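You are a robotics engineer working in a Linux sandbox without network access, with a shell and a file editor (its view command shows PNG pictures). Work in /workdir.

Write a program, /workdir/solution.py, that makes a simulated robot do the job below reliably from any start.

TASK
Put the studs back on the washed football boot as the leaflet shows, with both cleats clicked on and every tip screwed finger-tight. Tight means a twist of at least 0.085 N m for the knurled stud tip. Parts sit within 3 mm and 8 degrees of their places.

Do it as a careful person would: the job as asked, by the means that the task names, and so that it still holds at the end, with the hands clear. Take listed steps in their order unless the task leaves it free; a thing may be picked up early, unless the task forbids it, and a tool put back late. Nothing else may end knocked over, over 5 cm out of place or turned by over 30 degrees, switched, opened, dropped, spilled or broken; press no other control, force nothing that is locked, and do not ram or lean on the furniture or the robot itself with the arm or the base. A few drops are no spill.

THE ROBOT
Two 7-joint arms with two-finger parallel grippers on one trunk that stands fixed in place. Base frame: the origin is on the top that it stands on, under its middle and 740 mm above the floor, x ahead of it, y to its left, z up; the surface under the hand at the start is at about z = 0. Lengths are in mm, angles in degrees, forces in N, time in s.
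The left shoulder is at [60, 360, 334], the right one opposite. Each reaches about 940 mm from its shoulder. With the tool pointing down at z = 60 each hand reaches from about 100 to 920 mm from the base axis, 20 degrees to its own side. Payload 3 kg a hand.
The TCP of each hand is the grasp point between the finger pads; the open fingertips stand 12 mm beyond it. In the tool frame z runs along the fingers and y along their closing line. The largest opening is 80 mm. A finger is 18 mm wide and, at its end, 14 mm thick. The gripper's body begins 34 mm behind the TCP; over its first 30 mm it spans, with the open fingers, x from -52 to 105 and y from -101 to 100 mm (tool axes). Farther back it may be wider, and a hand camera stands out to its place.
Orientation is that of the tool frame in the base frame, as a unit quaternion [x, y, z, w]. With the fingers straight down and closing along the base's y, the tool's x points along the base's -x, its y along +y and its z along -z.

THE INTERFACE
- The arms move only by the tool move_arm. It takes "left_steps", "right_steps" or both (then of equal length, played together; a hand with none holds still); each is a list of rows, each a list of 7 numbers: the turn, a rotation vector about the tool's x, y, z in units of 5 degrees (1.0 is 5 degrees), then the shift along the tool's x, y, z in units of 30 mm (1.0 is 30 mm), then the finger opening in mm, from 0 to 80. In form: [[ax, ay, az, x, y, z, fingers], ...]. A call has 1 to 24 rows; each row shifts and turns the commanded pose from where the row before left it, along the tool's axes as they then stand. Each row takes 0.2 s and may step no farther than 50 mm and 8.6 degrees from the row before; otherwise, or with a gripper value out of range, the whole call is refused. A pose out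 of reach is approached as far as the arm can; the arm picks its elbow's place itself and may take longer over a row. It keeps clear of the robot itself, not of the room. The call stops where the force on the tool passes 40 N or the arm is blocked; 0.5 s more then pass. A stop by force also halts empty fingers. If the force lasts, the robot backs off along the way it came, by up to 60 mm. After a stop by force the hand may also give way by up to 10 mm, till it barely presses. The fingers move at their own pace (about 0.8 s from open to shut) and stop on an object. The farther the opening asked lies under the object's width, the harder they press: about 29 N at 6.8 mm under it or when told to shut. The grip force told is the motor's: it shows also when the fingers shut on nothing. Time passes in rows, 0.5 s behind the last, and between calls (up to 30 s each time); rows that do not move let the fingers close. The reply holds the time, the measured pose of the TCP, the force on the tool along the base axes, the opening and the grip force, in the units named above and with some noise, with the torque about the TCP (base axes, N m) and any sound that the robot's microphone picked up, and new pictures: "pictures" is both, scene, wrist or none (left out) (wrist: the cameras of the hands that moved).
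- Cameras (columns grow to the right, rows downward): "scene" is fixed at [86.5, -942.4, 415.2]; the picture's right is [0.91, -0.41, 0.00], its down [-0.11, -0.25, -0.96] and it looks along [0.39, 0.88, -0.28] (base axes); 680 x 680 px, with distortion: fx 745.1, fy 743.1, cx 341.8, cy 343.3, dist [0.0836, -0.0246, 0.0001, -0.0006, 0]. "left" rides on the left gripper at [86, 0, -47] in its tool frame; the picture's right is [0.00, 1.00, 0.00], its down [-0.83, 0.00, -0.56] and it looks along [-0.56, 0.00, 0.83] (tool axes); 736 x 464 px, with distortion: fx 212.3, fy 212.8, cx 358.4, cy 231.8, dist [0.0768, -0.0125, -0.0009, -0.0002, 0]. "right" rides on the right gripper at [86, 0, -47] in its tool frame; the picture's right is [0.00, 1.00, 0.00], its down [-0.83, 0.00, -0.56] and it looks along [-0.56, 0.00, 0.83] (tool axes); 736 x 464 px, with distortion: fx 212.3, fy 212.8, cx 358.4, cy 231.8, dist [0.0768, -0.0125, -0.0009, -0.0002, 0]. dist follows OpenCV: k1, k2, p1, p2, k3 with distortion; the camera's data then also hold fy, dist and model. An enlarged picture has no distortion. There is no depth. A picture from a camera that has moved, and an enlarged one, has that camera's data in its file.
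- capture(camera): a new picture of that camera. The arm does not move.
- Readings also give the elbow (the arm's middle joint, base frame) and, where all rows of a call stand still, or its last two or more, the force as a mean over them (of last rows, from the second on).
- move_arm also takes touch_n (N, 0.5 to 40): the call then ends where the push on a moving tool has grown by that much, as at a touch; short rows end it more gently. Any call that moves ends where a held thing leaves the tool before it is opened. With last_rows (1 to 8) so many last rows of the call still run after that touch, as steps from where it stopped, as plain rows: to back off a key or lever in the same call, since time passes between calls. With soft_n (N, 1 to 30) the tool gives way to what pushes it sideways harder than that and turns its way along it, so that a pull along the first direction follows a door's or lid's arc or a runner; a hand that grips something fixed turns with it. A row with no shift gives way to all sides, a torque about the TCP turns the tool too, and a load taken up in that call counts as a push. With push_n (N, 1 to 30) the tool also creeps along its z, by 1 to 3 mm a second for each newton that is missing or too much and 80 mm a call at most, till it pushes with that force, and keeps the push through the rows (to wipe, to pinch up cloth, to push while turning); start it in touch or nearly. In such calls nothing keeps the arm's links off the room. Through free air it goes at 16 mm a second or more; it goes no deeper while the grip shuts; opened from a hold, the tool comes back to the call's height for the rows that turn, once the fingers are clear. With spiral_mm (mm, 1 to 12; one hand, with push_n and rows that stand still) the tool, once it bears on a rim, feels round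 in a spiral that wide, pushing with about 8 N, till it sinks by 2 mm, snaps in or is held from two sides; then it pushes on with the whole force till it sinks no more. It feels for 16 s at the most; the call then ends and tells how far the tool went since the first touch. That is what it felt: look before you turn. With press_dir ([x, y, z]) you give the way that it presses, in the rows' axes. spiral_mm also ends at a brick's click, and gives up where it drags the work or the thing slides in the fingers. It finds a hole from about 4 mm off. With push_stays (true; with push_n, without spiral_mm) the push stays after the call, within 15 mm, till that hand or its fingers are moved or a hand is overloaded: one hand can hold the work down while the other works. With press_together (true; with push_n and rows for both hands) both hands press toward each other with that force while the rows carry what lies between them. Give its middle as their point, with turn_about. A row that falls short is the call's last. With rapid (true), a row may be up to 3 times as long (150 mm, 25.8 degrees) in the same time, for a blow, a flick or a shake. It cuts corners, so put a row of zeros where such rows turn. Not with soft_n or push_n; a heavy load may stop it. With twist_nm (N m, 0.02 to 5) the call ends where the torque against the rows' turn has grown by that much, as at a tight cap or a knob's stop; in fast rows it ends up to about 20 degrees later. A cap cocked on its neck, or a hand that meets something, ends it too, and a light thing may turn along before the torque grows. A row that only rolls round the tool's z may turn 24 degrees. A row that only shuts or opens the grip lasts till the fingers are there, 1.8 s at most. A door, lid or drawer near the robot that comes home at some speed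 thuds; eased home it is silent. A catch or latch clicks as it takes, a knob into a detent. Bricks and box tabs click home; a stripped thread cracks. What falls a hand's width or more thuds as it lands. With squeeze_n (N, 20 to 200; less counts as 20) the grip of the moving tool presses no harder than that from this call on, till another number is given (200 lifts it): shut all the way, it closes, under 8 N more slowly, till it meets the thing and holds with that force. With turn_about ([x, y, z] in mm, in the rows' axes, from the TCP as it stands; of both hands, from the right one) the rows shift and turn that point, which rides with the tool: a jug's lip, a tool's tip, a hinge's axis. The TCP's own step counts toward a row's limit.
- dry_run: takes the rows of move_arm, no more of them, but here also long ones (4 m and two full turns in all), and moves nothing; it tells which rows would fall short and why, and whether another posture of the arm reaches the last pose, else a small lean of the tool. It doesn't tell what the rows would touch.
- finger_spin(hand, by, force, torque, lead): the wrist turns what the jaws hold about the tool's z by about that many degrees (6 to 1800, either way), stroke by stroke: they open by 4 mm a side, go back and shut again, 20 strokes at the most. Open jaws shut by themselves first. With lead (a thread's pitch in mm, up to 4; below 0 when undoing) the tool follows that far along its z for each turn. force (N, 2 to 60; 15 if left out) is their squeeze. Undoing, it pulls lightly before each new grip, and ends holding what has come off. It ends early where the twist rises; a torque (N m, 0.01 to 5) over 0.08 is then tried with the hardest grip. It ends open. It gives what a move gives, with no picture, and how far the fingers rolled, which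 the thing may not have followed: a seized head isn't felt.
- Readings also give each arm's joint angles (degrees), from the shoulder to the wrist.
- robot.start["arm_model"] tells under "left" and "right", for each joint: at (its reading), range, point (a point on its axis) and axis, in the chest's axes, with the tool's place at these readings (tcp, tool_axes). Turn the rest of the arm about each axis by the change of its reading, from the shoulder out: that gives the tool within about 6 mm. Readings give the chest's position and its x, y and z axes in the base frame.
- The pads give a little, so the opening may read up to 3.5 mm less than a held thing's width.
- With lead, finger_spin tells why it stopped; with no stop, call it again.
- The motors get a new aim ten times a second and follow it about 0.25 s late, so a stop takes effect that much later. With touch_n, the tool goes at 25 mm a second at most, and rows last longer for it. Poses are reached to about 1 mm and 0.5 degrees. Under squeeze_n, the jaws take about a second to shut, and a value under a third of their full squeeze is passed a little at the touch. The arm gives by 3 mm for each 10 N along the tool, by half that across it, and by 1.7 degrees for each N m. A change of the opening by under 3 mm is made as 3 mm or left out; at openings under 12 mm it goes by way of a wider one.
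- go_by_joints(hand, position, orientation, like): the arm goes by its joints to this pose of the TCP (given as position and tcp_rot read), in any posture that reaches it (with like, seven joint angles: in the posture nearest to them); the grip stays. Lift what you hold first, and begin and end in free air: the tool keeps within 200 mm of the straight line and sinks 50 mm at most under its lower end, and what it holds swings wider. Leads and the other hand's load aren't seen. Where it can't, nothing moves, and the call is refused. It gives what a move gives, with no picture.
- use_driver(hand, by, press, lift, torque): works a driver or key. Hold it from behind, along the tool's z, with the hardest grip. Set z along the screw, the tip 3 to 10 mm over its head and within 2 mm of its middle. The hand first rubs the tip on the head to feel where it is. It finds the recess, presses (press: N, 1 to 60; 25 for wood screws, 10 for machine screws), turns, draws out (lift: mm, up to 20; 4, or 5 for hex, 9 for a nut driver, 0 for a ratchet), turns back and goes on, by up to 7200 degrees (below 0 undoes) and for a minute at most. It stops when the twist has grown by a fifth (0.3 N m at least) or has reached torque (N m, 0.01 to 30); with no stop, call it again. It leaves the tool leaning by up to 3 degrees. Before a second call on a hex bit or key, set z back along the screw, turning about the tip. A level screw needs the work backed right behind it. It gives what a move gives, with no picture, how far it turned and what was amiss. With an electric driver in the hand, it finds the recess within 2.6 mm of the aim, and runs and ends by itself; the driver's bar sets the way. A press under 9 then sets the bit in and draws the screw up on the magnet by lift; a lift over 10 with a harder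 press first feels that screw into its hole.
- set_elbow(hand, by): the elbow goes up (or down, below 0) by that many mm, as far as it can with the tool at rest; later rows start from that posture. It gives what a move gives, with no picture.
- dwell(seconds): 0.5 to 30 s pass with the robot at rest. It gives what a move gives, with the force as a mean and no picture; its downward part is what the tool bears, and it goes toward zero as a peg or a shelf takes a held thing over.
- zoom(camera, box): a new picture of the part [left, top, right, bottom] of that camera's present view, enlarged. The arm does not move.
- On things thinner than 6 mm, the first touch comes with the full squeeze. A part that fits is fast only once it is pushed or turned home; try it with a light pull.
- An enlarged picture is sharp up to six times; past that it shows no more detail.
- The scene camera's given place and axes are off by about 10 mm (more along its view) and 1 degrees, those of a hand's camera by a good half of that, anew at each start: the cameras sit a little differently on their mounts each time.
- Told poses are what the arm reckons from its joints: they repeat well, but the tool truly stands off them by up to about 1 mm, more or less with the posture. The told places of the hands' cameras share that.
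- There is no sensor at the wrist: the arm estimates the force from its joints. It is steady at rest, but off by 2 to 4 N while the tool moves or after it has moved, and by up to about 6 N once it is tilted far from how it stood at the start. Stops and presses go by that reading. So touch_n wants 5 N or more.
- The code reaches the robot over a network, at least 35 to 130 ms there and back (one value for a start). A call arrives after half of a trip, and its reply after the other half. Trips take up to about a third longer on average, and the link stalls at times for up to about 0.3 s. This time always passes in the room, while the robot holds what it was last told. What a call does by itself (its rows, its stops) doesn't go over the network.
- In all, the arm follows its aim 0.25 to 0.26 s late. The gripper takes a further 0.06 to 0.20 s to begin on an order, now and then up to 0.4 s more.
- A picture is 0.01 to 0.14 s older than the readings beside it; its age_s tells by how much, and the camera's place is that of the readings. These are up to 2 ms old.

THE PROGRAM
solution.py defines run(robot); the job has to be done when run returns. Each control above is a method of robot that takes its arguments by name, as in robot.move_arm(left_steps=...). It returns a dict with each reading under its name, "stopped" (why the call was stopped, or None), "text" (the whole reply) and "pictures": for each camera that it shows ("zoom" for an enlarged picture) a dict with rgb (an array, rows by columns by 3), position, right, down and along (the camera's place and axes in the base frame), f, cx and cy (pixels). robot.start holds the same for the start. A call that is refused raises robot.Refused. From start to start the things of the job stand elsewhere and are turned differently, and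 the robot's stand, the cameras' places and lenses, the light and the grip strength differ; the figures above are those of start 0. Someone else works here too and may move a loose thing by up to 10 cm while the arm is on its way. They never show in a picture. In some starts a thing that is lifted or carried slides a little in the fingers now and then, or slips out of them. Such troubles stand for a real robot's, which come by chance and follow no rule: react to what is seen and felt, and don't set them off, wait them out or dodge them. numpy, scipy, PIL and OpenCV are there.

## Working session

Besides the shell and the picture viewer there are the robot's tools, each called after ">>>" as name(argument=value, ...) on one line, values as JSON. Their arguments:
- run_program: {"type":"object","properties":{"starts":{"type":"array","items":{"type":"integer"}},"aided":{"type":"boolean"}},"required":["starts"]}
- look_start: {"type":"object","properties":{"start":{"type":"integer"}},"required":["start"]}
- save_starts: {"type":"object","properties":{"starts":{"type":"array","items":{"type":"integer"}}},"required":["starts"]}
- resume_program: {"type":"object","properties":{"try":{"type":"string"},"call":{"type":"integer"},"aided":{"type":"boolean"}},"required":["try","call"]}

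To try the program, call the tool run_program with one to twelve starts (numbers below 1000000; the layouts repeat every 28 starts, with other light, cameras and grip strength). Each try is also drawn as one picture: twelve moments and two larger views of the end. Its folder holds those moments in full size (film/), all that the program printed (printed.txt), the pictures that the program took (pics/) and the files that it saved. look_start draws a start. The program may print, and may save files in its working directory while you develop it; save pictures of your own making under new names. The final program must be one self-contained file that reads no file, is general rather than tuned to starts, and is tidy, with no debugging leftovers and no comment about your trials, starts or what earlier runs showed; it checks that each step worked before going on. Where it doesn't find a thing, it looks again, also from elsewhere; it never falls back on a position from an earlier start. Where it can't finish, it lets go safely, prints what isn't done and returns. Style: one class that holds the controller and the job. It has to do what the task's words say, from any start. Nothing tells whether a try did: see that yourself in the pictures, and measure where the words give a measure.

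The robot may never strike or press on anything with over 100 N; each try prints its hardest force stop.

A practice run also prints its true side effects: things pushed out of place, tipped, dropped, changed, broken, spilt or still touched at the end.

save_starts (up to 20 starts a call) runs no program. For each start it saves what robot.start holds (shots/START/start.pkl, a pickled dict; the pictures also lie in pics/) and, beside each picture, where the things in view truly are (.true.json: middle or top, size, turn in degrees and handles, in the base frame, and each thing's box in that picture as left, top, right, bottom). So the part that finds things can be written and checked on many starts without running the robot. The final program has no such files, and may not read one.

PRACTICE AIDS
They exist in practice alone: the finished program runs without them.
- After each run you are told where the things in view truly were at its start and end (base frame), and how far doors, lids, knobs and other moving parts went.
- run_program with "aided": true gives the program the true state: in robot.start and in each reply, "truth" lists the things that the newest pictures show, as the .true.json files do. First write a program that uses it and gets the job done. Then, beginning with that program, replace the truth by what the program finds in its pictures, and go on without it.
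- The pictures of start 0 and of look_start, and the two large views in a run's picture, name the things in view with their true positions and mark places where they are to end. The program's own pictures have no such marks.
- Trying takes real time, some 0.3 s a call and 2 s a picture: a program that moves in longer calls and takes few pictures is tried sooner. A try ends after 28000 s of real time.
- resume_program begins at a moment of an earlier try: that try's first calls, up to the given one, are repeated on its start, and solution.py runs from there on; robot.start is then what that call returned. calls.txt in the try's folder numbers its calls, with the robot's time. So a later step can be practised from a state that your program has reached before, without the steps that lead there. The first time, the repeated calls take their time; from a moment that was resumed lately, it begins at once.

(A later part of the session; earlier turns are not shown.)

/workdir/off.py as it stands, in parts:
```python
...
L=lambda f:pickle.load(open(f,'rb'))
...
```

```bash
cd /workdir && sed -n 1180,1545p job.py
```

```text
    def straight_grip(self, part, hands):
        """The best plan to grip an upright part from straight above with room to spare, or None."""
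        ways = [self.grip_way(part, (yaw, 0, 0, 0, 0)) for yaw in range(0, 360, 12)] * (self.tilt_of(part) == 0)
        ways = [way for way in ways if way and way["cost"] < ROOMY]
        plan = min(filter(None, (self.best_plan(hand, ways) for hand in hands)), key=lambda plan: plan["cost"], default=None)
        return plan if plan and plan["cost"] < ROOMY + 1 else None

    def free_spots(self, spare):
        """Places with room to set a part down: on the table, the roomiest first, and then on the block."""
        spots = self.level_grid([400, self.boot[1], 5], (240, 480), 40).reshape(-1, 3)
        room = np.minimum.reduce([self.room_distance(spots + 90 * UP) - 25, self.room_distance(spots),
                                  1.5 * self.low_distance(spots, spare),
                                  *(self.base_distance(hand, spots) - 60 for hand in HANDS)])
        stretch = np.max([np.linalg.norm((spots - self.shoulder[hand])[:, :2], axis=1) for hand in HANDS], axis=0)
        order = np.argsort(stretch / 5 - np.minimum(room, 110))
        spots = list(spots[order][room[order] > 50][::2][:24])
        if "block" in self.boards:
            rim = np.array([[x, y, 45] for x in (-64, -25, 25, 64) for y in (-38, 0, 38) if abs(x) == 64 or y])
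            spots += [spot for spot in self.placed(rim, self.boards["block"])
                      if all(np.linalg.norm((spot - part["at"])[:2]) > 30 for part in self.loose)]
        return spots

    def releases(self, hand, held, tilts, spare, every=False):
        """Plans to set a held part down with the tool at these tilts: the best one for each spot, or every one."""
        for tilt, spot in itertools.product(tilts, self.free_spots(spare)):
            ways = []
            for yaw in range(0, 360, 20):
                axes = self.attitude(yaw, tilt)
                part = self.resting(held["kind"], spot, axes @ held["axis"])
                place = part["at"] - axes @ held["at"]
                place[2] = max(place[2], self.ground(spot) + self.pad_depth(axes, 0) + 0.6)
                way = self.way_in(place, axes, SHAPES[held["kind"]]["width"] + 8, spare)
                rests = min(SHAPES[held["kind"]]["tilts"], key=lambda tilt: abs(tilt - self.tilt_of(part)))
                axis = self.turn(2, np.degrees(np.arctan2(*part["axis"][1::-1]))) @ self.turn(1, rests) @ UP
                ways.append(way and {**way, "part": {**self.resting(held["kind"], spot, axis), "merit": 2.0}})
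                if place[2] + (self.shell @ axes[2]).min() < 2.5:
                    break
            plans = (self.best_plan(hand, group) for group in (np.c_[ways] if every else [ways]))
            yield from (plan for plan in plans if plan and plan["cost"] < 6)

    def plan_standing(self, hand, held, hands, spare):
        """A plan to stand a held part up where one of the hands can grip it from straight above, or None."""
        lean = self.lean_of(held)
        key = hand, held["kind"], round(lean), round(held["at"][0]), tuple(hands)
        if key not in self.memo and -52 < lean < 62:
            slacks = (0, 3, 6) if held["kind"] == "tip" else (0, 9, 18)
            plans = self.releases(hand, held, [lean - np.sign(lean) * slack for slack in slacks[:1 + 2 * (abs(lean) > 28)]], spare)
            self.memo[key] = next((plan for plan in plans if self.straight_grip(plan["part"], hands)), None)
        return self.memo.get(key)

    def plan_lying(self, hand, held, spare):
        """A plan to lay a held part down where a slanted grip can stand it up next, or None."""
        lean = self.lean_of(held)
        tilt = np.clip(lean - np.copysign(90, lean), -28, 44)
        for plan in itertools.islice(self.releases(hand, held, [tilt], spare, every=True), 80):
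            if self.tilt_of(plan["part"]) > 90 or any(
                    self.plan_standing(grip["hand"], grip["held"], HANDS, spare)
                    for grip in self.grips(plan["part"], (47, 44, -30))):
                return plan
        return None

    def plan_fetch(self, parts, hands):
        """The plan for a straight grip on one of the parts, else for a grip that leads to one, else None."""
        self.memo = {}
        for part in parts:
            plan = self.straight_grip(part, hands)
            if plan:
                return plan
        for part, standing in itertools.product(parts, (True, False)):
            for plan in self.grips(part):
                if (self.plan_standing(plan["hand"], plan["held"], HANDS if self.tilt_of(part) else hands, part["at"])
                        if standing else self.plan_lying(plan["hand"], plan["held"], part["at"])):
                    return plan
                if standing and self.tilt_of(part) > 150:
                    break
        return None

    def choose(self, kind, hands):
        """The plan for the next grip on a part of this kind; it looks further afield if none is listed."""
        for lookouts in [[], *LOOKOUTS]:
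            if len(lookouts):
                self.survey(self.boot[:2] + lookouts)
            plan = self.plan_fetch([part for part in self.loose if part["kind"] == kind], hands)
            if plan:
                return plan
        raise Trouble(f"no {NAMES[kind]} is to be found within reach")

    def pick(self, plan):
        """Grips a part after a close look. Tells the plan as it went, or None if the look showed something else."""
        hand, listed = plan["hand"], plan["part"]
        self.fingers(hand, plan["opening"])
        self.enter(plan)
        part = self.examine(hand, listed)
        if part and part["kind"] == listed["kind"] and part["axis"] @ listed["axis"] > 0.96:
            swing = np.angle(complex(*part["axis"][:2]) * complex(*listed["axis"][:2]).conjugate(), deg=True)
            turns = [swing] if self.tilt_of(part) % 180 else (0, -2, 2, -4, 4)
            plan = self.best_plan(hand, [self.grip_way(part, plan["grip"] + [turn, 0, 0, 0, 0]) for turn in turns])
        else:
            plan = None
        if plan is None:
            self.leave(hand)
            if part is None:
                self.blanks.append(listed)
                self.survey([listed["at"]])
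            return None
        self.inside[hand] = plan
        self.settle(hand, plan["places"][1], plan["axes"])
        self.feel_down(hand, plan["places"][0][2])
        if self.pose(hand)[0][2] > plan["places"][0][2] + 1.5:
            raise Trouble(f"the fingers met something beside the {NAMES[part['kind']]}")
        if abs(self.fingers(hand, 0) - SHAPES[part["kind"]]["width"] - 0.3) > 1.8:
            self.fingers(hand, plan["opening"])
            raise Trouble(f"the fingers missed the {NAMES[part['kind']]}")
        self.loose = [known for known in self.loose if known is not part]
        held = self.in_tool(part, *self.pose(hand))
        self.held[hand] = {**held, "at": held["at"] * [1, 0, 1]}
        self.leave(hand)
        return plan

    def check_grip(self, hand):
        """Looks at the part in the fingers and notes how it sits there."""
        place, axes = self.pose(hand)
        part = self.in_room(self.held[hand], place, axes)
        jaws = place, axes, self.state[f"{hand}_width"]
        picture = self.cut_out(self.zoom(hand, part["at"], 14), part["at"], 18, 9)
        guesses = [{**part, "axis": Rotation.from_rotvec(swing * axes[:, 1], degrees=True).apply(part["axis"])}
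                   for swing in (0, -10, 10, -20, 20, -35, 35)]
        guesses = self.search(picture, guesses, 6, jaws, axes[:, :2].T * [[1], [0.15]])
        part = max((self.refine(picture, guess, (axes * [3, 0.6, 0.3]).T, axes[:, 1], jaws) for guess in guesses[:3]),
                   key=lambda fitted: fitted["fit"])
        self.held[hand] = self.in_tool(part, place, axes)
        return self.held[hand]

    def put_aside(self, hand, hands):
        """Sets the held part down where it can be gripped better."""
        held = self.check_grip(hand)
        self.memo = {}
        plan = (self.plan_standing(hand, held, hands, None) or self.plan_standing(hand, held, HANDS, None)
                or self.plan_lying(hand, held, None) or next(self.releases(hand, held, [0], None), None))
        if plan is None:
            raise Trouble(f"there is no room to set the {NAMES[held['kind']]} down")
        self.enter(plan)
        self.glide(hand, plan["places"][1], plan["axes"])
        self.feel_down(hand, plan["places"][0][2] - 1.5)
        self.held[hand] = None
        self.fingers(hand, plan["opening"])
        self.loose.insert(0, plan["part"])
        self.leave(hand)

    def fetch(self, kind, hands):
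        """Gets a part of this kind upright into one of the hands, and tells which."""
        for _ in range(12):
            plan = self.pick(self.choose(kind, hands))
            if plan and not plan["grip"][1:].any() and plan["hand"] in hands:
                return plan["hand"]
            if plan:
                self.put_aside(plan["hand"], hands)
        raise Trouble(f"no {NAMES[kind]} could be gripped upright")

    # ------------------------------------------------------------------ the work on the sole

    def plan_seat(self, hand, kind, seat):
        """The plan to come straight down on a seat with room to roll the wrist, for a tip by a long stroke, or None."""
        places = self.on_sole(hand, seat) + np.outer([12, 20, 30, 42, 58, 72], UP)
        inward = self.unit(self.placed(np.array([0, -20, 0]), self.boot) - places[0] * [1, 1, 0])
        rolls = np.arange(-30, 241 if kind == "tip" else 31, 15)
        low, high = self.limits[hand][6]
        idle = self.parked(self.other(hand), places[0])
        plans = []
        for yaw in range(0, 360, 20):
            plan = self.reach(hand, {"places": places, "axes": self.attitude(yaw), "room": places[:, 2] - 190, "cost": 0})
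            if plan is None:
                continue
            rolled = plan["inmost"] + np.outer(rolls, np.eye(7)[6] * MIRROR[hand])
            _, _, tcp, axes = self.links(hand, rolled)
            free = ((self.arm_clearance(hand, rolled, idle) > 5) & (self.hand_clearance(tcp + 25 * UP, axes[6], 24) > 3)
                    & (rolled[:, 6] > low + 15) & (rolled[:, 6] < high - 15))
            stroke = np.r_[-99, rolls][np.argmin(np.r_[free, False])]
            if stroke >= (105 if kind == "tip" else 30):
                awkward = (240 - stroke) / 40 if kind == "tip" else -0.5 * inward @ plan["axes"][:, 0]
                plans.append({**plan, "stroke": stroke - 15, "cost": plan["cost"] + awkward})
        return min(plans, key=lambda plan: plan["cost"], default=None)

    def sight_seat(self, hand, seat):
        """Finds the boot anew by the open bushes nearest to a seat, and tells where the seat is."""
        bushes = sorted((bush for bush in BUSHES if self.done.get(tuple(bush)) != "tip"),
                        key=lambda bush: np.linalg.norm(bush - seat))
        bushes = np.array(bushes[:1 if (bushes[0] == seat).all() else 4])
        picture = self.zoom(hand, self.on_sole(hand, bushes), 20)
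        rings = [(bush, *self.bush_ring(picture, self.on_sole(hand, bush), 9, tuple(bush) in self.done)) for bush in bushes]
        pairs = np.array([(self.on_sole(hand, bush), ring) for bush, ring, quality in rings if quality > 0.5])
        if len(pairs) < (len(bushes) + 1) // 2:
            raise Trouble("the bushes are not where they were")
        expected, seen = (pairs @ [1, 1j, 0]).T
        spin = np.exp(1j * np.angle(np.vdot(expected - expected.mean(), seen) + 1))
        for sole in [self.boot, *self.sole.values()]:
            middle = (complex(*sole[:2]) - expected.mean()) * spin + seen.mean()
            sole[:3] = middle.real, middle.imag, sole[2] + np.angle(spin, deg=True)
        return self.on_sole(hand, seat)

    def sunk(self, hand, seat):
        """How far the held part's foot is under the top of its seat."""
        foot = self.underside(self.in_room(self.held[hand], *self.pose(hand))) - self.sole[hand][3]
        return seat[2] + RIM * (self.held[hand]["kind"] != "cleat") - foot

    def offer(self, hand, seat):
        """Lowers the held part onto its seat till it touches."""
        plan, kind = self.inside[hand], self.held[hand]["kind"]
        held = self.check_grip(hand)
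        sight = held["at"] - self.lens[hand]["position"]
        in_groove = held["at"] - sight * held["at"][0] / sight[0]
        if (held["fit"] < 0.35 or abs(held["at"][0]) > 3 or abs(self.lean_of(held)) > 7
                or abs(self.state[f"{hand}_width"] - SHAPES[kind]["width"]) > 0.9):
            raise Trouble(f"the {NAMES[kind]} has shifted in the fingers")
        self.held[hand] = {**held, "at": in_groove, "axis": -UP}
        place = self.sight_seat(hand, seat) - plan["axes"] @ in_groove
        place[2] = self.pose(hand)[0][2] + self.sunk(hand, seat)
        self.settle(hand, place + (6 if kind == "tip" else 4) * UP, plan["axes"])
        self.feel_down(hand, place[2] - 10)

    def press(self, hand, force, rolls=(0,) * 6):
        """Pushes along the tool with a steady force while it rolls by these steps."""
        rows = [[0, 0, roll / 5, 0, 0, 0, self.opening[hand]] for roll in rolls]
        self.call("move_arm", **{f"{hand}_steps": rows}, push_n=force)

    def wriggle(self, hand, seat, depth):
        """Twists the held part to and fro under a light push till it has slid so deep onto its seat."""
        for _ in range(4):
            if self.sunk(hand, seat) < depth:
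                self.press(hand, 8, (13, 13, -13, -13, -13, -13, 13, 13))
        if self.sunk(hand, seat) < depth:
            raise Trouble(f"the {NAMES[self.held[hand]['kind']]} does not go onto its seat")

    def let_go(self, hand):
        """Opens the fingers around a part on the sole."""
        self.ease(hand)
        held, self.held[hand] = self.held[hand], None
        self.fingers(hand, SHAPES[held["kind"]]["width"] + 7)

    def click_on(self, hand, seat):
        """Puts the held cleat on its peg and presses, harder each time, till it snaps."""
        self.snapped = False
        self.offer(hand, seat)
        self.wriggle(hand, seat, 1.8)
        for force in (10, 14, 18, 22, 26, 30, 30):
            if not self.snapped:
                self.press(hand, force)
        if not self.snapped:
            raise Trouble("the cleat does not snap on")
        self.let_go(hand)
        return True

    def slip_on(self, hand, seat):
        """Slips the held collar over its bush."""
        self.offer(hand, seat)
        self.wriggle(hand, seat, 2.8)
        self.let_go(hand)
        return True

    def roll(self, hand, angle, lead=0.0):
        """Rolls the tool about its own axis while it follows a thread of this pitch."""
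        count = int(abs(angle) / 23) + 1
        row = [0, 0, angle / count / 5, 0, 0, lead * angle / count / 360 / 30, self.opening[hand]]
        self.call("move_arm", **{f"{hand}_steps": [row] * count})

    def screw_in(self, hand, seat):
        """Starts the held tip in its bush, runs it most of the way down in long strokes, and tightens it."""
        plan = self.inside[hand]
        self.offer(hand, seat)
        self.wriggle(hand, seat, -1.6)
        self.glide(hand, self.pose(hand)[0] - UP)
        strokes = int(np.ceil(900 / plan["stroke"]))
        for stroke in range(1, strokes + 1):
            self.roll(hand, 900 / strokes, PITCH)
            level = self.on_sole(hand, seat)[2] + RIM + 19.3 - PITCH * 2.5 * stroke / strokes
            place = np.r_[self.pose(hand)[0][:2], level]
            self.held[hand] = None
            self.fingers(hand, 19)
            self.roll(hand, -900 / strokes)
            self.settle(hand, place, plan["axes"])
            if stroke < strokes and abs(self.fingers(hand, 0) - SHAPES["tip"]["width"]) > 2:
                self.fingers(hand, 19)
                return False
        return self.tighten(hand)

    def tighten(self, hand):
        """Turns the tip between the fingers on till the wrist feels the twist, and tells whether it did."""
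        self.opening[hand] = 21.0
        for twist in (TWISTS[0], TWISTS[0], TWISTS[1]):
            reply = self.call("finger_spin", hand=hand, by=400, force=60, torque=twist, lead=PITCH)
            if "rose to the torque" in (reply["stopped"] or ""):
                return True
        return False

    def excess(self, hand, kind, seat):
        """Feels with shut fingertips how far the top of what is on a seat stands above where it should."""
        level = self.on_sole(hand, seat)[2] + TOPS[kind] + FINGERTIP
        self.glide(hand, np.r_[self.pose(hand)[0][:2], level + 9])
        self.fingers(hand, 0)
        self.feel_down(hand, level - 4)
        return self.pose(hand)[0][2] - level

    def mount_part(self, kind, seat):
        """Puts one part on its seat and checks that it is home."""
        hands = [hand for hand in self.sole if self.plan_seat(hand, kind, seat)]
        if not hands:
            raise Trouble(f"no hand reaches the seat of the {NAMES[kind]}")
        hand = self.fetch(kind, hands)
        self.enter(self.plan_seat(hand, kind, seat))
        fast = {"cleat": self.click_on, "tip": self.screw_in}.get(kind, self.slip_on)(hand, seat)
        excess = self.excess(hand, kind, seat)
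        self.leave(hand)
        if not fast or abs(excess) > 1.3:
            raise Trouble(f"the {NAMES[kind]} is not home")
        self.done[tuple(seat)], self.underway = kind, None

    def recover(self):
        """Gets both hands out and empty after a step that did not work, and looks for what fell."""
        self.failed += filter(None, [self.underway])
        for hand in HANDS:
            self.leave(hand)
            if self.held[hand]:
                self.put_aside(hand, HANDS)
        while self.lost:
            self.survey([self.lost.pop()])

    def persist(self, step, *arguments):
        """Does a step, and tries again from free air when it does not work."""
        for tries_left in range(5, -1, -1):
            try:
                self.recover()
                return step(*arguments)
            except (Trouble, self.robot.Refused) as trouble:
                if not tries_left:
                    raise Trouble(trouble) from None
                print(f"Trying again: {trouble}")

    def withdraw(self):
        """Takes both arms clear of the work."""
        for hand in HANDS:
            self.park(hand, np.array([700, 0, 0]))

    def run(self):
        """Does the whole job and tells what is left undone."""
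        steps = list(STEPS)
        try:
            for hand in HANDS:
                self.persist(self.get_bearings, hand)
            self.persist(self.survey, self.boot[:2] + LOOKOUTS[0])
            while steps:
                self.persist(self.mount_part, *steps[0])
                steps.pop(0)
        except Trouble as trouble:
            print(f"Giving up: {trouble}")
        try:
            self.persist(self.withdraw)
        except Trouble as trouble:
            print(f"The arms stay where they are: {trouble}")
        print("Not fitted: " + ", ".join(NAMES[kind] for kind, _ in steps) if steps else "All studs are on the boot.")


def run(robot):
    BootJob(robot).run()
```

```bash
cd /workdir && cat dbg.py mk.sh off.py mock.py; cat t32.py | head -40; cat t38.py
```

```text
# ---- development only ----
import pickle, time, traceback, functools
np.set_printoptions(suppress=True, precision=1, linewidth=200)
def short(v):
        if 'door' in v: return f"<{v['hand'][0]} {np.round(v.get('grip', [])).astype(int)} c{v['cost']:.1f} {short(v['part']) if 'part' in v else ''}>"
        if 'kind' in v: return f"({v['kind']} {v['at']} {np.round(v['axis'], 2).tolist() if abs(v['axis'][2]) < .9995 else ''} {v.get('fit', v.get('merit', 0)):.2f})"
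        if 'clock' in v: return str(v['stopped'])
        return str({k: short(x) for k, x in v.items()})
    if isinstance(v, (float, np.floating)): return f'{v:.1f}'
    if isinstance(v, (list, tuple)): return ' '.join(map(short, v))
    return str(v)
LOG = open('log.txt', 'w', buffering=1)
class Dev(BootJob):
    depth = 0
    def log(self, *a): print(f"{self.state['clock']:.0f}", ' ' * self.depth, *a, file=LOG)
    def call(self, control, **kw):
        j7 = self.joints(kw['hand'])[6] if 'hand' in kw else 0
        r = super().call(control, **kw); self.ncall = getattr(self, 'ncall', 0) + 1
        heard = [l for l in r['text'].split('\n') if l.startswith('heard')]
        if heard or r['stopped'] and 'as much as was asked' not in r['stopped'] or control == 'finger_spin' or 'spiral_mm' in kw:
            self.log('!', control, heard, str(r['stopped'])[:110], *([r.get('fingers rolled'), r.get('strokes'), j7, r[kw['hand'] + '_joint angles'][6]] if control == 'finger_spin' else []))
        return r
    def photograph(self, hand, box=None):
        p = super().photograph(hand, box); self.last = p; return p
    def true_near(self, hand, at):
        if 'truth' not in self.robot.start: return ''
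        T = [t for t in self.robot.capture(camera=hand)['truth'] if t['size'][0] < 30]
        if not T: return 'T none'
        t = min(T, key=lambda t: np.linalg.norm(np.array(t['centre']) - at))
        return f"T {t['name'][:5]}{np.array(t['centre']) - at}/{t['tilt']}"
    def tiles(self, spot):
        r = super().tiles(spot)
        if r and 'truth' in self.robot.start:
            self.T = getattr(self, 'T', {})
            for t in self.robot.start['truth'] + self.robot.capture(camera=r[0]['hand'])['truth']: self.T[t['name'], tuple(t['centre'])] = t
        return r
    def choose(self, kind, hands):
        if not self.done and not hasattr(self, 'first'):
            self.first = 1; pickle.dump({**self.snapshot(), 'truth': list(getattr(self, 'T', {}).values())}, open('s00.pkl', 'wb'))
        return super().choose(kind, hands)
    def keep(self, name, **kw):
        self.nkeep = getattr(self, 'nkeep', 0) + 1
        pickle.dump({**self.last, 'rgb': self.last['rgb'].astype('f2'), **kw}, open(f'k{self.nkeep:03d}_{name}.pkl', 'wb'))
    def snapshot(self):
        return {k: getattr(self, k) for k in ('opening', 'mount', 'lens', 'tint', 'sole', 'boot', 'leaflet', 'boards', 'loose', 'done', 'held', 'inside', 'blanks', 'lost', 'failed')}
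def traced(name, extra=None):
    def method(self, *a, **kw):
        self.depth += 1; t0 = time.process_time()
        try: r = getattr(BootJob, name)(self, *a, **kw)
        except Exception as e:
            self.depth -= 1; self.log(name, 'RAISED', repr(e)[:150], hs(self, a, 0) if a and isinstance(a[0], str) and a[0] in HANDS else ''); raise
        self.depth -= 1; dt = time.process_time() - t0
        self.log(name, short([x for x in a if not isinstance(x, dict)])[:60], '->', short(r), extra(self, a, r) if extra else '', f'cpu{dt:.0f}' if dt > 5 else '')
        return r
    setattr(Dev, name, method)
def hs(j, a, r):
    h = a[0]; return f"p{np.array(j.state[h + '_position'])} F{np.array(j.state[h + '_ft_force'])} w{j.state[h + '_width']} g{j.state[h + '_grasp_force']}"
def kept(name):
    def f(j, a, r):
        j.keep(name, result=r, args=a, mount=j.mount, pose=j.pose(a[0]), width=j.state[a[0] + '_width'], boards=j.boards, sole=j.sole); return f"k{j.nkeep} w{j.state[a[0] + '_width']} " + (
            j.true_near(a[0], (r or a[1])['at']) if name == 'examine' else j.true_near(a[0], j.in_room(r, *j.pose(a[0]))['at']) if name == 'check_grip' else '')
    return f
traced('get_bearings', lambda j, a, r: f"mount{np.round(j.mount[a[0]], 2).tolist()} sole{j.sole[a[0]]} leaf{j.leaflet}")
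traced('survey', lambda j, a, r: f"{short(j.boards)} " + ' '.join(f"{p['kind'][0]}{p['at'][:2].round().astype(int)}{p['merit']:.1f}" for p in j.loose))
for n in ('plan_fetch', 'excess'): traced(n)
traced('put_aside', lambda j, a, r: short(j.underway) + j.true_near(a[0], j.underway['part']['at']))
for n in ('examine', 'check_grip', 'sight_seat'): traced(n, kept(n))
for n in ('offer', 'wriggle', 'click_on', 'screw_in'): traced(n, lambda j, a, r: hs(j, a, r) + (f' sunk{j.sunk(*a[:2]):.1f}' if j.held[a[0]] else ''))
def quiet(name):
    def method(self, *a, **kw):
        try: return getattr(BootJob, name)(self, *a, **kw)
        except Exception as e:
            h = a[0]['hand'] if isinstance(a[0], dict) else a[0]
            self.log(name, 'RAISED', repr(e)[:150], hs(self, [h], 0), self.joints(h)); raise
    setattr(Dev, name, method)
for n in ('pick', 'travel', 'leave'): quiet(n)
def snap(j, a, r):
    pickle.dump(j.snapshot(), open(f"s{sum(1 + (k == 'tip') for k in j.done.values()):02d}.pkl", 'wb')); return f"DONE boot{j.boot}"
traced('mount_part', snap)
def resumed(robot, run, start, snap):
    class Fake: pass
    f = Fake(); f.start = pickle.load(open(f'/workdir/shots/{start}/start.pkl', 'rb')) if start < 28 else pickle.load(open(f'/workdir/runs/{run}_start{start}/start.pkl', 'rb'))
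    j = Dev(f); j.robot = robot; j.state = robot.start
    for k, v in pickle.load(open(f'/workdir/runs/{run}_start{start}/s{snap:02d}.pkl', 'rb')).items():
        if k != 'truth': setattr(j, k, v)
    j.first = 1
    return j
def run(robot):
    pickle.dump(robot.start, open('start.pkl', 'wb'))
    j = Dev(robot)
    try: j.run()
    except Exception: traceback.print_exc(limit=-3)
    print('clock', j.state['clock'], 'done', sum(1 + (k == 'tip') for k in j.done.values()))
#!/bin/bash
cat job.py dbg.py $1 > solution.py
import pickle, cv2, numpy as np, importlib, glob, time
from job import *
np.set_printoptions(suppress=True, precision=2, linewidth=160)
L=lambda f:pickle.load(open(f,'rb'))
class R: Refused=KeyboardInterrupt
def mkjob(s=0):
    r=R(); r.start=L(f'/workdir/shots/{s}/start.pkl'); return BootJob(r)
def draw(pic,pix,col=(0,255,255),im=None,gain=1.5):
    if im is None: im=np.clip(pic['rgb'][...,::-1]*gain,0,255).astype('uint8').copy()
    for p in pix: cv2.circle(im,tuple(np.round(p*4).astype(int)),4,col,-1,cv2.LINE_AA,2)
    return im
def crop(im,c,h=150,size=300):
    M=np.array([[size/2/h,0,size/2-c[0]*size/2/h],[0,size/2/h,size/2-c[1]*size/2/h]]); return cv2.warpAffine(im,M,(size,size))
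def sheet(ims,cols,f='v/a.png'):
    ims=list(ims)
    while len(ims)%cols: ims.append(np.zeros_like(ims[0]))
    cv2.imwrite(f,np.vstack([np.hstack(ims[i:i+cols]) for i in range(0,len(ims),cols)]))
import json, os
def loadpic(f,hand):
    d=json.load(open(f.replace('.png','.json'))); d={k:(np.array(v) if isinstance(v,list) else v) for k,v in d.items()}
    d['rgb']=cv2.imread(f)[...,::-1].astype('f4'); d['hand']=hand; return d
def load22(s,run='022'):
    d=L(f'/workdir/runs/{run}_start{s}/survey.pkl'); r=R(); r.start=d['start']; j=BootJob(r)
    for k in ('boot','leaflet','sole','mount','tint','boards'): setattr(j,k,d[k])
    for p in d['tiles']+[c[1] for c in d['close']]: p['rgb']=p['rgb'].astype('f4')
    return j,d
import sys,os
os.environ['OMP_NUM_THREADS']=os.environ['OPENBLAS_NUM_THREADS']='1'
from off import *
from lay import KIND
DB=L('db.pkl')
class Mock(BootJob):
    def __init__(s,n,verbose=False):
        r=R(); r.start=L(f'shots/{n}/start.pkl'); super().__init__(r); d=DB[n]; s.verbose=verbose
        s.state=dict(r.start); s.boot=d['boot'].copy(); s.leaflet=d['leaflet']; s.boards=dict(d['boards']); s.sole={h:np.r_[s.boot,0] for h in HANDS}
        s.world=[]; s.notes=[]; s.picks=0; s.legs=0
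        for t in d['parts']:
            tilt=min((0,51,90,135,180),key=lambda a:abs(a-t['tilt'])); h=HEAD.get((n,tilt),t['yaw'])
            p=s.resting(KIND(t['name']),np.array(t['centre']),s.turn(2,h)@s.turn(1,tilt)@UP)
            s.world.append({**p,'merit':1.5})
        s.survey([]); s.grip=dict.fromkeys(HANDS)
        for h in HANDS: s.setq(h,PARKED.copy())
    def setq(s,h,q):
        _,_,tcp,axes=s.links(h,q); s.state.update({f'{h}_joint angles':q.copy(),f'{h}_position':tcp[0],f'{h}_tcp_rot':Rotation.from_matrix(axes[6][0]).as_quat()})
    def get_bearings(s,h): pass
    def survey(s,spots):
        s.loose=[{**s.resting(p['kind'],p['at'],UP),'merit':1.5} for p in s.world]
    def call(s,control,**kw):
        s.state['stopped']=None; s.state['text']=''
        if control=='go_by_joints': s.setq(kw['hand'],np.array(kw['like'])); s.legs+=1
        elif control=='finger_spin': s.state['stopped']='rose to the torque'
        elif control=='move_arm':
            h=[h for h in HANDS if f'{h}_steps' in kw][0]; p,a=s.pose(h); poses=[]
            for row in kw[f'{h}_steps']:
                p=p+a@row[3:6]*30; a=a@Rotation.from_rotvec(np.array(row[:3])*5,degrees=True).as_matrix(); poses.append((p,a))
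            if all(not any(r[:2]) and not any(r[3:5]) and r[2] for r in kw[f'{h}_steps']):
                q=s.joints(h); q[6]+=MIRROR[h][6]*5*sum(r[2] for r in kw[f'{h}_steps']); s.setq(h,q)
            else:
                c=s.follow(h,s.joints(h),poses)
                if len(c)<=len(poses):
                    o=s.postures(h,p,a,0)
                    if not len(o): raise RuntimeError('unreachable')
                    q=o[np.linalg.norm(o-s.joints(h),axis=1).argmin()]
                    if abs(q-s.joints(h)).max()>45: s.notes.append(f'jump{abs(q-s.joints(h)).max():.0f}')
                    s.setq(h,q)
                else: s.setq(h,c[-1])
            if row[6]==0 and s.grip[h] is None:
                near=[w for w in s.world if np.linalg.norm(w['at']-p)<20]
                if near: s.world=[w for w in s.world if w is not near[0]]; s.grip[h]=s.in_tool(near[0],p,a); s.picks+=1
            if row[6]>0 and s.grip[h] is not None:
                w=s.in_room(s.grip[h],p,a); s.grip[h]=None
                if w['at'][2]<100:
                    rests=min(SHAPES[w['kind']]['tilts'],key=lambda t:abs(t-s.tilt_of(w)))
                    s.world.append(s.resting(w['kind'],w['at'],s.turn(2,np.degrees(np.arctan2(*w['axis'][1::-1])))@s.turn(1,rests)@UP))
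            s.state[f'{h}_width']=row[6] or (SHAPES[s.grip[h]['kind']]['width'] if s.grip[h] else 12.6)
        return s.state
    def examine(s,h,part):
        s.loose=[k for k in s.loose if k is not part]
        w=[w for w in s.world if np.linalg.norm(w['at']-part['at'])<12]
        if w: s.loose.append({**w[0],'merit':2.}); return s.loose[-1]
    def check_grip(s,h): s.held[h]={**s.grip[h],'fit':.6}; return s.held[h]
    def sight_seat(s,h,seat): return s.on_sole(h,seat)
    def wriggle(s,*a): pass
    def press(s,*a): s.snapped=True
    def excess(s,*a): return 0
    def pick(s,plan):
        p=plan['part']
        if plan['grip'][1:].any(): s.notes.append(f"{p['kind'][0]}{(p['at']-s.boot)[:2].round().astype(int)}{'/%d'%s.tilt_of(p) if s.tilt_of(p) else ''}:{plan['hand'][0]}{plan['grip'][1]:.0f}{'b%d'%plan['grip'][2] if plan['grip'][2] else ''}{'c%.0f'%plan['cost'] if plan['cost']>ROOMY else ''}")
        return super().pick(plan)
    def choose(s,kind,hands):
        plan=s.plan_fetch([p for p in s.loose if p['kind']==kind],hands)
        if not plan: raise RuntimeError(f'NOPLAN {kind} {hands} '+' '.join(f"{(p['at']-s.boot)[:2].round()}/{s.tilt_of(p)}" for p in s.loose if p['kind']==kind))
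        return plan
    def route(s,h,goal):
        t=time.process_time(); r=super().route(h,goal); t=time.process_time()-t
        if t>3 or len(r)>3: s.notes.append(f'R{len(r)}/{t:.0f}s')
        return r
    def screw_in(s,h,seat):
        if s.inside[h]['stroke']<200: s.notes.append(f"stroke{s.inside[h]['stroke']}")
        return super().screw_in(h,seat)
HEAD={(8,90):-172,(20,90):-87,(24,90):176,(11,90):102,(5,90):173,(26,90):77,(20,135):65}
def test(n):
    j=Mock(n); t=time.process_time(); bad=[]
    import signal,traceback
    def alarm(sig,fr): raise RuntimeError('NOPLAN TIMEOUT '+'>'.join(f.name for f in traceback.extract_stack(fr) if f.filename.endswith('job.py')))
    signal.signal(signal.SIGALRM,alarm); signal.alarm(int(os.environ.get('LIM',150)))
    for kind,seat in STEPS:
        try: j.persist(j.mount_part,kind,seat)
        except Exception as e:
            bad.append(f'{kind}{seat[:2]}: {e}')
            if 'NOPLAN' in str(e) and kind=='tip': break
            for h in HANDS: j.held[h]=j.grip[h]=j.inside[h]=None; j.setq(h,PARKED)
    signal.alarm(0)
    return f"{n} cpu{time.process_time()-t:.0f} picks{j.picks} "+' '.join(j.notes)+(' BAD '+' | '.join(bad) if bad else '')
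if __name__=='__main__':
    from multiprocessing import Pool
    with Pool(2) as p:
        for r in p.imap_unordered(test,[int(a) for a in sys.argv[1:]] or range(28)): print(r,flush=True)
from off import *
cases=[(39,'left',[97.6,33.8,-8.9,117.6,-51.5,62,-31.4]),(46,'right',[-77.6,59.6,78,164.8,120.6,-20.1,-49.4]),(48,'right',[52,55.6,30.2,81.8,-26,44.5,-39.6]),(48,'left',[50.5,62,36.2,70.3,-37.5,59.2,-183]),
(48,'left',[-23.1,30.6,48.5,168,102,-29.7,-124.2]),(48,'right',[45.5,63,37.2,82.8,-31.3,36.8,-40.9]),(48,'left',[-4.1,26.2,33,165.4,110.1,-21.5,47.4]),(48,'left',[52,66.9,34.5,67.9,-38.9,56.3,-183.2]),(33,'right',[-85.3,-26.8,116.1,81.2,-163.4,-32.8,20.2])]
for s,h,q in cases:
    r=R(); r.start=L(f'runs/033_start{s}/start.pkl'); j=BootJob(r)
    for k,v in L(f'runs/033_start{s}/s00.pkl').items(): setattr(j,k,v)
    q=np.array(q); _,_,tcp,ax=j.links(h,q); P=j.hand_points(21); pts=P@ax[6][0].T+tcp[0]
    mast=lambda p:np.minimum.reduce([j.rod_distance(p,[-10,0,0],[-10,0,40],62),j.box_distance(p,[-125,-30,80],[68,30,112]),j.rod_distance(p,[-20,0,110],[-200,0,800],30)])
    b,rad=j.arm_balls(h,q); o=j.other(h); ob,orad=j.all_balls(o,j.parked(o,tcp[0]))
    out=[]
    for name,f in (('mast',mast),('own',lambda p:j.base_distance(h,p)),('oth',lambda p:j.base_distance(o,p)),('otharm',lambda p:(np.linalg.norm(p[:,None]-ob[0],axis=-1)-orad).min(1)),('ownarm',lambda p:(np.linalg.norm(p[:,None]-b[0,:10],axis=-1)-rad[:10]).min(1))):
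        d=f(pts); e=f(b[0,10:])-rad[10:]
        out.append(f'{name} {d.min():.0f}{P[d.argmin()].round().astype(int) if d.min()<60 else ""}/{e.min():.0f}#{e.argmin()+10}')
    print(s,h,tcp[0].round(),' '.join(out))
print(j.limits)
from off import *
B=L('probesB.pkl'); J={n:mkjob(i) for i,n in enumerate(HANDS)}; P=J['left'].hand_points(21)
mast=lambda j,p:np.array([j.rod_distance(p,[-10,0,0],[-10,0,40],62),j.box_distance(p,[-125,-30,80],[68,30,112]),j.rod_distance(p,[-20,0,110],[-200,0,800],30)])
rows=[]
for b in B:
    if not b['row'] or b['row']==1 or 'meet' not in b['why'] or b['deg']>1: continue
    h=b['hand']; j=J[h]; place,ax=b['poses'][b['row']-1]; u=j.unit(b['poses'][0][0]-b['poses'][1][0]); place=place+u*b['mm']
    pts=P@ax.T+place
    q=j.follow(h,b['joints'],[(p,ax) for p in np.linspace(j.links(h,b['joints'])[2][0],b['poses'][0][0],15)]+b['poses'][:b['row']-1]+[(place,ax)])[-1]
    ok=np.linalg.norm(j.links(h,q)[2][0]-place)<2
    balls,rad=j.arm_balls(h,q); balls=balls[0]
    if b['name']=='mast':
        D=mast(j,pts); k=np.unravel_index(D.argmin(),D.shape); d=D.min(); E=mast(j,balls[8:])-rad[8:]; pt=pts[k[1]]; tp=P[k[1]]
    else:
        o=h if b['name']=='own' else j.other(h)
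        D=j.base_distance(o,pts); d=D.min(); tp=P[D.argmin()]; pt=pts[D.argmin()]-j.shoulder[o]*[1,1,0]; E=j.base_distance(o,balls[10:])-rad[10:]
        if b['name']=='oth' and 'other' in b['why']:
            d2=j.ball_gap(*j.all_balls(h,q),*j.all_balls(o,b['other']))[0]; rows.append(('otharm',d,E.min() if ok else np.nan,d2,pt,tp,place[2])); continue
    rows.append((b['name'],d,E.min() if ok else np.nan,0,pt,tp,place[2]))
pickle.dump(rows,open('probesR.pkl','wb'))
for name in ('own','oth','otharm','mast'):
    for z in (20,45,90,190):
        r=np.array([x[1:4] for x in rows if x[0]==name and abs(x[6]-z)<1])
        if len(r): print(name,z,len(r),'hand',np.percentile(r[:,0],[0,10,25,50,75,90,100]).round(),'min(hand,links)',np.percentile(np.fmin(r[:,0],r[:,1]),[0,10,25,50,75,90,100]).round(), np.percentile(r[:,2],[0,50,90,100]).round() if name=='otharm' else '')
```

```bash
cd /workdir && cat > t39.py <<'E'
from off import *
R_=L('probesR.pkl')
np.set_printoptions(precision=0)
for name in ('own','oth'):
    rows=[r for r in R_ if r[0]==name and not (r[2]<r[1]-3)]
    rows.sort(key=lambda r:(r[6],r[1]))
    print(name,len(rows))
    for r in rows[::3]: print(f'{r[1]:.0f} L{r[2]:.0f}',r[4],f'r{np.hypot(*r[4][:2]):.0f}',r[5],f'z{r[6]:.0f}')
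E
python t39.py
```

```text
own 182
6 Lnan [ 38.  66. 165.] r76 [ -42.  -91. -145.] z20
14 Lnan [ 80. -28. 124.] r84 [ -30.  102. -104.] z20
16 L17 [ 78. -73.  40.] r107 [ -20. -102.  -34.] z20
19 Lnan [ 85.  28. 165.] r89 [ -42.  -91. -145.] z20
21 Lnan [ 91. -11. 117.] r91 [  30. -102. -104.] z20
22 Lnan [ 83.  40. 165.] r92 [  42.  -91. -145.] z20
22 Lnan [ 28.  87. 165.] r92 [ -42.  -91. -145.] z20
23 Lnan [  83. -118.   10.] r144 [ 9. 25. 12.] z20
24 Lnan [ 76. -56. 124.] r94 [ -30. -102. -104.] z20
25 Lnan [ 45.  84. 124.] r95 [ -30. -102. -104.] z20
25 Lnan [  93. -113.   17.] r146 [ -9. -10.   3.] z20
27 Lnan [ 88. -41.  91.] r97 [110.  14. -71.] z20
29 Lnan [ 91.  38. 124.] r99 [ -30. -102. -104.] z20
29 Lnan [69. 78. 54.] r104 [  -7. -102.  -34.] z20
29 Lnan [ 99.   3. 101.] r99 [-53.  17. -81.] z20
29 Lnan [77. 82. 54.] r113 [-20. 102. -34.] z20
30 Lnan [82. 73. 54.] r110 [  20. -102.  -34.] z20
31 Lnan [ 92. -43. 101.] r101 [-53. -17. -81.] z20
32 Lnan [92. 44. 91.] r102 [110. -14. -71.] z20
34 Lnan [102. -18.  96.] r104 [  -9. -102.  -76.] z20
34 Lnan [34. 99. 91.] r104 [110.  -5. -71.] z20
6 Lnan [ 38.  66. 190.] r76 [ -42.  -91. -145.] z45
16 Lnan [ 40. -75. 180.] r86 [  42.  -91. -145.] z45
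18 Lnan [ 84.  28. 190.] r88 [ -42.  -91. -145.] z45
20 Lnan [ 60.  67. 190.] r90 [ -42.  -91. -145.] z45
21 Lnan [ 91. -11. 142.] r91 [  30. -102. -104.] z45
22 Lnan [ 28.  87. 190.] r92 [ -42.  -91. -145.] z45
23 Lnan [  2. -93. 149.] r93 [ -30.  102. -104.] z45
24 Lnan [ 68. -65. 149.] r94 [  30.  102. -104.] z45
26 Lnan [ 92. -28. 126.] r96 [-53.  17. -81.] z45
27 Lnan [ 41. -88.  84.] r97 [  20. -102.  -34.] z45
28 Lnan [ 91. -36. 116.] r98 [110.  14. -71.] z45
28 Lnan [ 95. -23. 116.] r98 [110.  14. -71.] z45
29 Lnan [ 99.   3. 126.] r99 [-53.  17. -81.] z45
30 Lnan [ 85. -53. 149.] r100 [ -30.  102. -104.] z45
31 Lnan [   7. -101.  173.] r101 [  -6.  104. -128.] z45
31 Lnan [100.  17. 149.] r101 [ -30. -102. -104.] z45
31 Lnan [101.   1. 116.] r101 [110.   5. -71.] z45
32 Lnan [ 52.  88. 116.] r102 [110. -14. -71.] z45
33 Lnan [ 97.  34. 116.] r103 [110.  14. -71.] z45
33 Lnan [ 77. -69. 116.] r103 [110. -14. -71.] z45
34 Lnan [ 87.  57. 116.] r104 [110. -14. -71.] z45
34 Lnan [ 86.  58. 173.] r104 [   6.  104. -128.] z45
35 Lnan [ 81.  67. 116.] r105 [110.  14. -71.] z45
47 Lnan [  50. -106.  181.] r117 [  42.  -91. -145.] z45
27 Lnan [ 37.  89. 129.] r97 [ 20. 102. -34.] z90
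81 Lnan [150.  20. 154.] r151 [-53. -17. -45.] z90
151 Lnan [  54. -214.  194.] r221 [ -30.  102. -104.] z90
157 Lnan [ 203. -102.  171.] r227 [-53.  17. -81.] z90
33 Lnan [  12. -102.  229.] r103 [  20. -102.  -34.] z190
67 Lnan [136. -14. 243.] r137 [  22. -102.  -48.] z190
77 Lnan [128.  72. 261.] r147 [110. -14. -71.] z190
80 Lnan [131.  73. 277.] r150 [   6.  104. -104.] z190
83 Lnan [153.  -8. 294.] r153 [ -30. -102. -104.] z190
86 Lnan [155. -12. 294.] r156 [  30.  102. -104.] z190
88 Lnan [158. -11. 294.] r158 [ -30.  102. -104.] z190
97 Lnan [135. -97. 294.] r167 [ -30.  102. -104.] z190
102 Lnan [121. 121. 280.] r172 [  30. -102. -104.] z190
122 Lnan [186. -46. 294.] r192 [ -30.  102. -104.] z190
137 Lnan [206.  13. 271.] r207 [-53.  17. -81.] z190
138 Lnan [ 130. -162.  271.] r208 [-53. -17. -81.] z190
oth 223
7 Lnan [ 62. 101.  31.] r118 [-20. 102. -34.] z20
14 L83 [ 85. -66.  32.] r107 [ -20. -102.  -34.] z20
18 L49 [ 88.  -7. 124.] r88 [  30.  102. -104.] z20
19 L44 [ 88. -16. 165.] r89 [ -42.  -91. -145.] z20
20 L71 [ 79. 109.  39.] r135 [ -7.  61. -34.] z20
20 L60 [ 86. -28. 165.] r90 [ -42.  -91. -145.] z20
23 L71 [ 53.  76. 165.] r93 [  42.  -91. -145.] z20
24 L72 [ 87.  36. 124.] r94 [  30. -102. -104.] z20
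25 L74 [ 86.  40. 124.] r95 [  30. -102. -104.] z20
26 L90 [75. 78. 50.] r108 [  20. -102.  -34.] z20
27 L88 [ 80. -97.  51.] r126 [ -20. -102.  -34.] z20
28 L40 [  95. -113.   17.] r148 [ -9. -18.   3.] z20
28 L84 [ 71.  67. 124.] r98 [ -30.  102. -104.] z20
29 L85 [ 17.  97. 124.] r99 [ -30.  102. -104.] z20
29 L58 [ 94.  30. 124.] r99 [ -30.  102. -104.] z20
29 L86 [ 41. -94.  54.] r102 [ -20. -102.  -34.] z20
29 L39 [ 94. 118.  17.] r150 [ -9. -10.   3.] z20
30 L70 [ 94.  33. 148.] r100 [   6.  104. -128.] z20
31 L37 [101. 106.  33.] r147 [-10. -32. -13.] z20
31 L74 [21. 98. 91.] r101 [110. -14. -71.] z20
32 L36 [ 92. -44.  91.] r102 [110.  14. -71.] z20
32 L81 [40. 94. 91.] r102 [110. -14. -71.] z20
34 L32 [ 92. -47. 101.] r104 [-53.  17. -81.] z20
34 L41 [91. 51. 92.] r104 [  -6.  104. -128.] z20
35 L38 [ 92. -51. 101.] r105 [-53.  -6. -81.] z20
18 L49 [ 88.  -7. 149.] r88 [  30.  102. -104.] z45
19 L59 [ 85. -27. 190.] r89 [ -42.  -91. -145.] z45
20 L17 [83. 35. 84.] r90 [ -20. -102.  -34.] z45
23 L71 [ 53.  76. 190.] r93 [  42.  -91. -145.] z45
24 L72 [ 87.  36. 149.] r94 [  30. -102. -104.] z45
24 L74 [ 35. -88. 149.] r94 [  30. -102. -104.] z45
26 L81 [ 78.  56. 149.] r96 [  30. -102. -104.] z45
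26 L83 [ 64.  72. 150.] r96 [  30. -102. -104.] z45
27 L39 [ 98. 103.  33.] r142 [-9. 18. 12.] z45
27 L68 [ 37.  90. 125.] r97 [   6.  104. -116.] z45
28 L84 [ 71.  67. 149.] r98 [ -30.  102. -104.] z45
28 L39 [ 91. -37. 190.] r98 [ -42.  -68. -145.] z45
29 L85 [ 34.  93. 149.] r99 [  30.  102. -104.] z45
30 L40 [100.  -3. 103.] r100 [ -24. -102.  -62.] z45
30 L86 [ 31. -95. 149.] r100 [ -30. -102. -104.] z45
30 L88 [ 52. -86. 117.] r100 [ -10. -102. -104.] z45
31 L66 [ 98. -23. 116.] r101 [110. -14. -71.] z45
32 L86 [ 46.  91. 149.] r102 [ -30. -102. -104.] z45
32 L57 [ 76. -68.  84.] r102 [ -20. -102.  -34.] z45
33 L37 [ 78.  67. 126.] r103 [-53. -17. -81.] z45
33 L35 [ 93. -46. 125.] r103 [-53. -17. -81.] z45
33 L39 [103. -11. 133.] r103 [  -6.  104. -128.] z45
34 L41 [ 91.  51. 117.] r104 [  -6.  104. -128.] z45
34 L59 [ 92.  50. 116.] r104 [110.  -5. -71.] z45
35 L76 [106.  64.  36.] r124 [ 0. 25. 12.] z45
1 L25 [ 68. -21. 171.] r71 [ -42.  -91. -145.] z90
17 L64 [  1. -87. 235.] r87 [  42.  -91. -145.] z90
19 L54 [ 87. -20. 194.] r89 [  30.  102. -104.] z90
23 L71 [ 53.  76. 235.] r93 [  42.  -91. -145.] z90
24 L59 [ 90.  29. 129.] r94 [  20. -102.  -34.] z90
25 L75 [ 86.  40. 194.] r95 [  30. -102. -104.] z90
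26 L79 [ 88. -38. 194.] r96 [  30. -102. -104.] z90
27 L34 [ 96. -11. 178.] r97 [  -6.  104. -128.] z90
27 L70 [ 19.  95. 161.] r97 [110. -14. -71.] z90
27 L79 [ 37.  90. 170.] r97 [   6.  104. -116.] z90
28 L84 [ 71.  67. 194.] r98 [ -30.  102. -104.] z90
28 L39 [ 91. -37. 235.] r98 [ -42.  -68. -145.] z90
29 L85 [ 17.  97. 194.] r99 [ -30.  102. -104.] z90
29 L94 [ 99.   9. 182.] r99 [  28. -102.  -90.] z90
29 L72 [ 55.  82. 161.] r99 [110. -14. -71.] z90
30 L67 [ 94.  33. 218.] r100 [   6.  104. -128.] z90
30 L88 [ 52. -86. 162.] r100 [ -10. -102. -104.] z90
32 L37 [ 58. -84. 171.] r102 [-53.  17. -81.] z90
33 L32 [ 19. 101. 121.] r103 [110.   5. -71.] z90
33 L39 [ 77.  69. 171.] r103 [-53. -17. -81.] z90
34 L39 [ 62. -83. 171.] r104 [-53. -17. -81.] z90
34 L39 [ 37.  97. 171.] r104 [-53.  17. -81.] z90
36 L88 [ 80.  68. 136.] r106 [   7. -102.  -48.] z90
128 Lnan [ 49. 192. 194.] r198 [  30. -102. -104.] z90
156 L164 [  13. -226.  271.] r226 [-53. -17. -81.] z190
```

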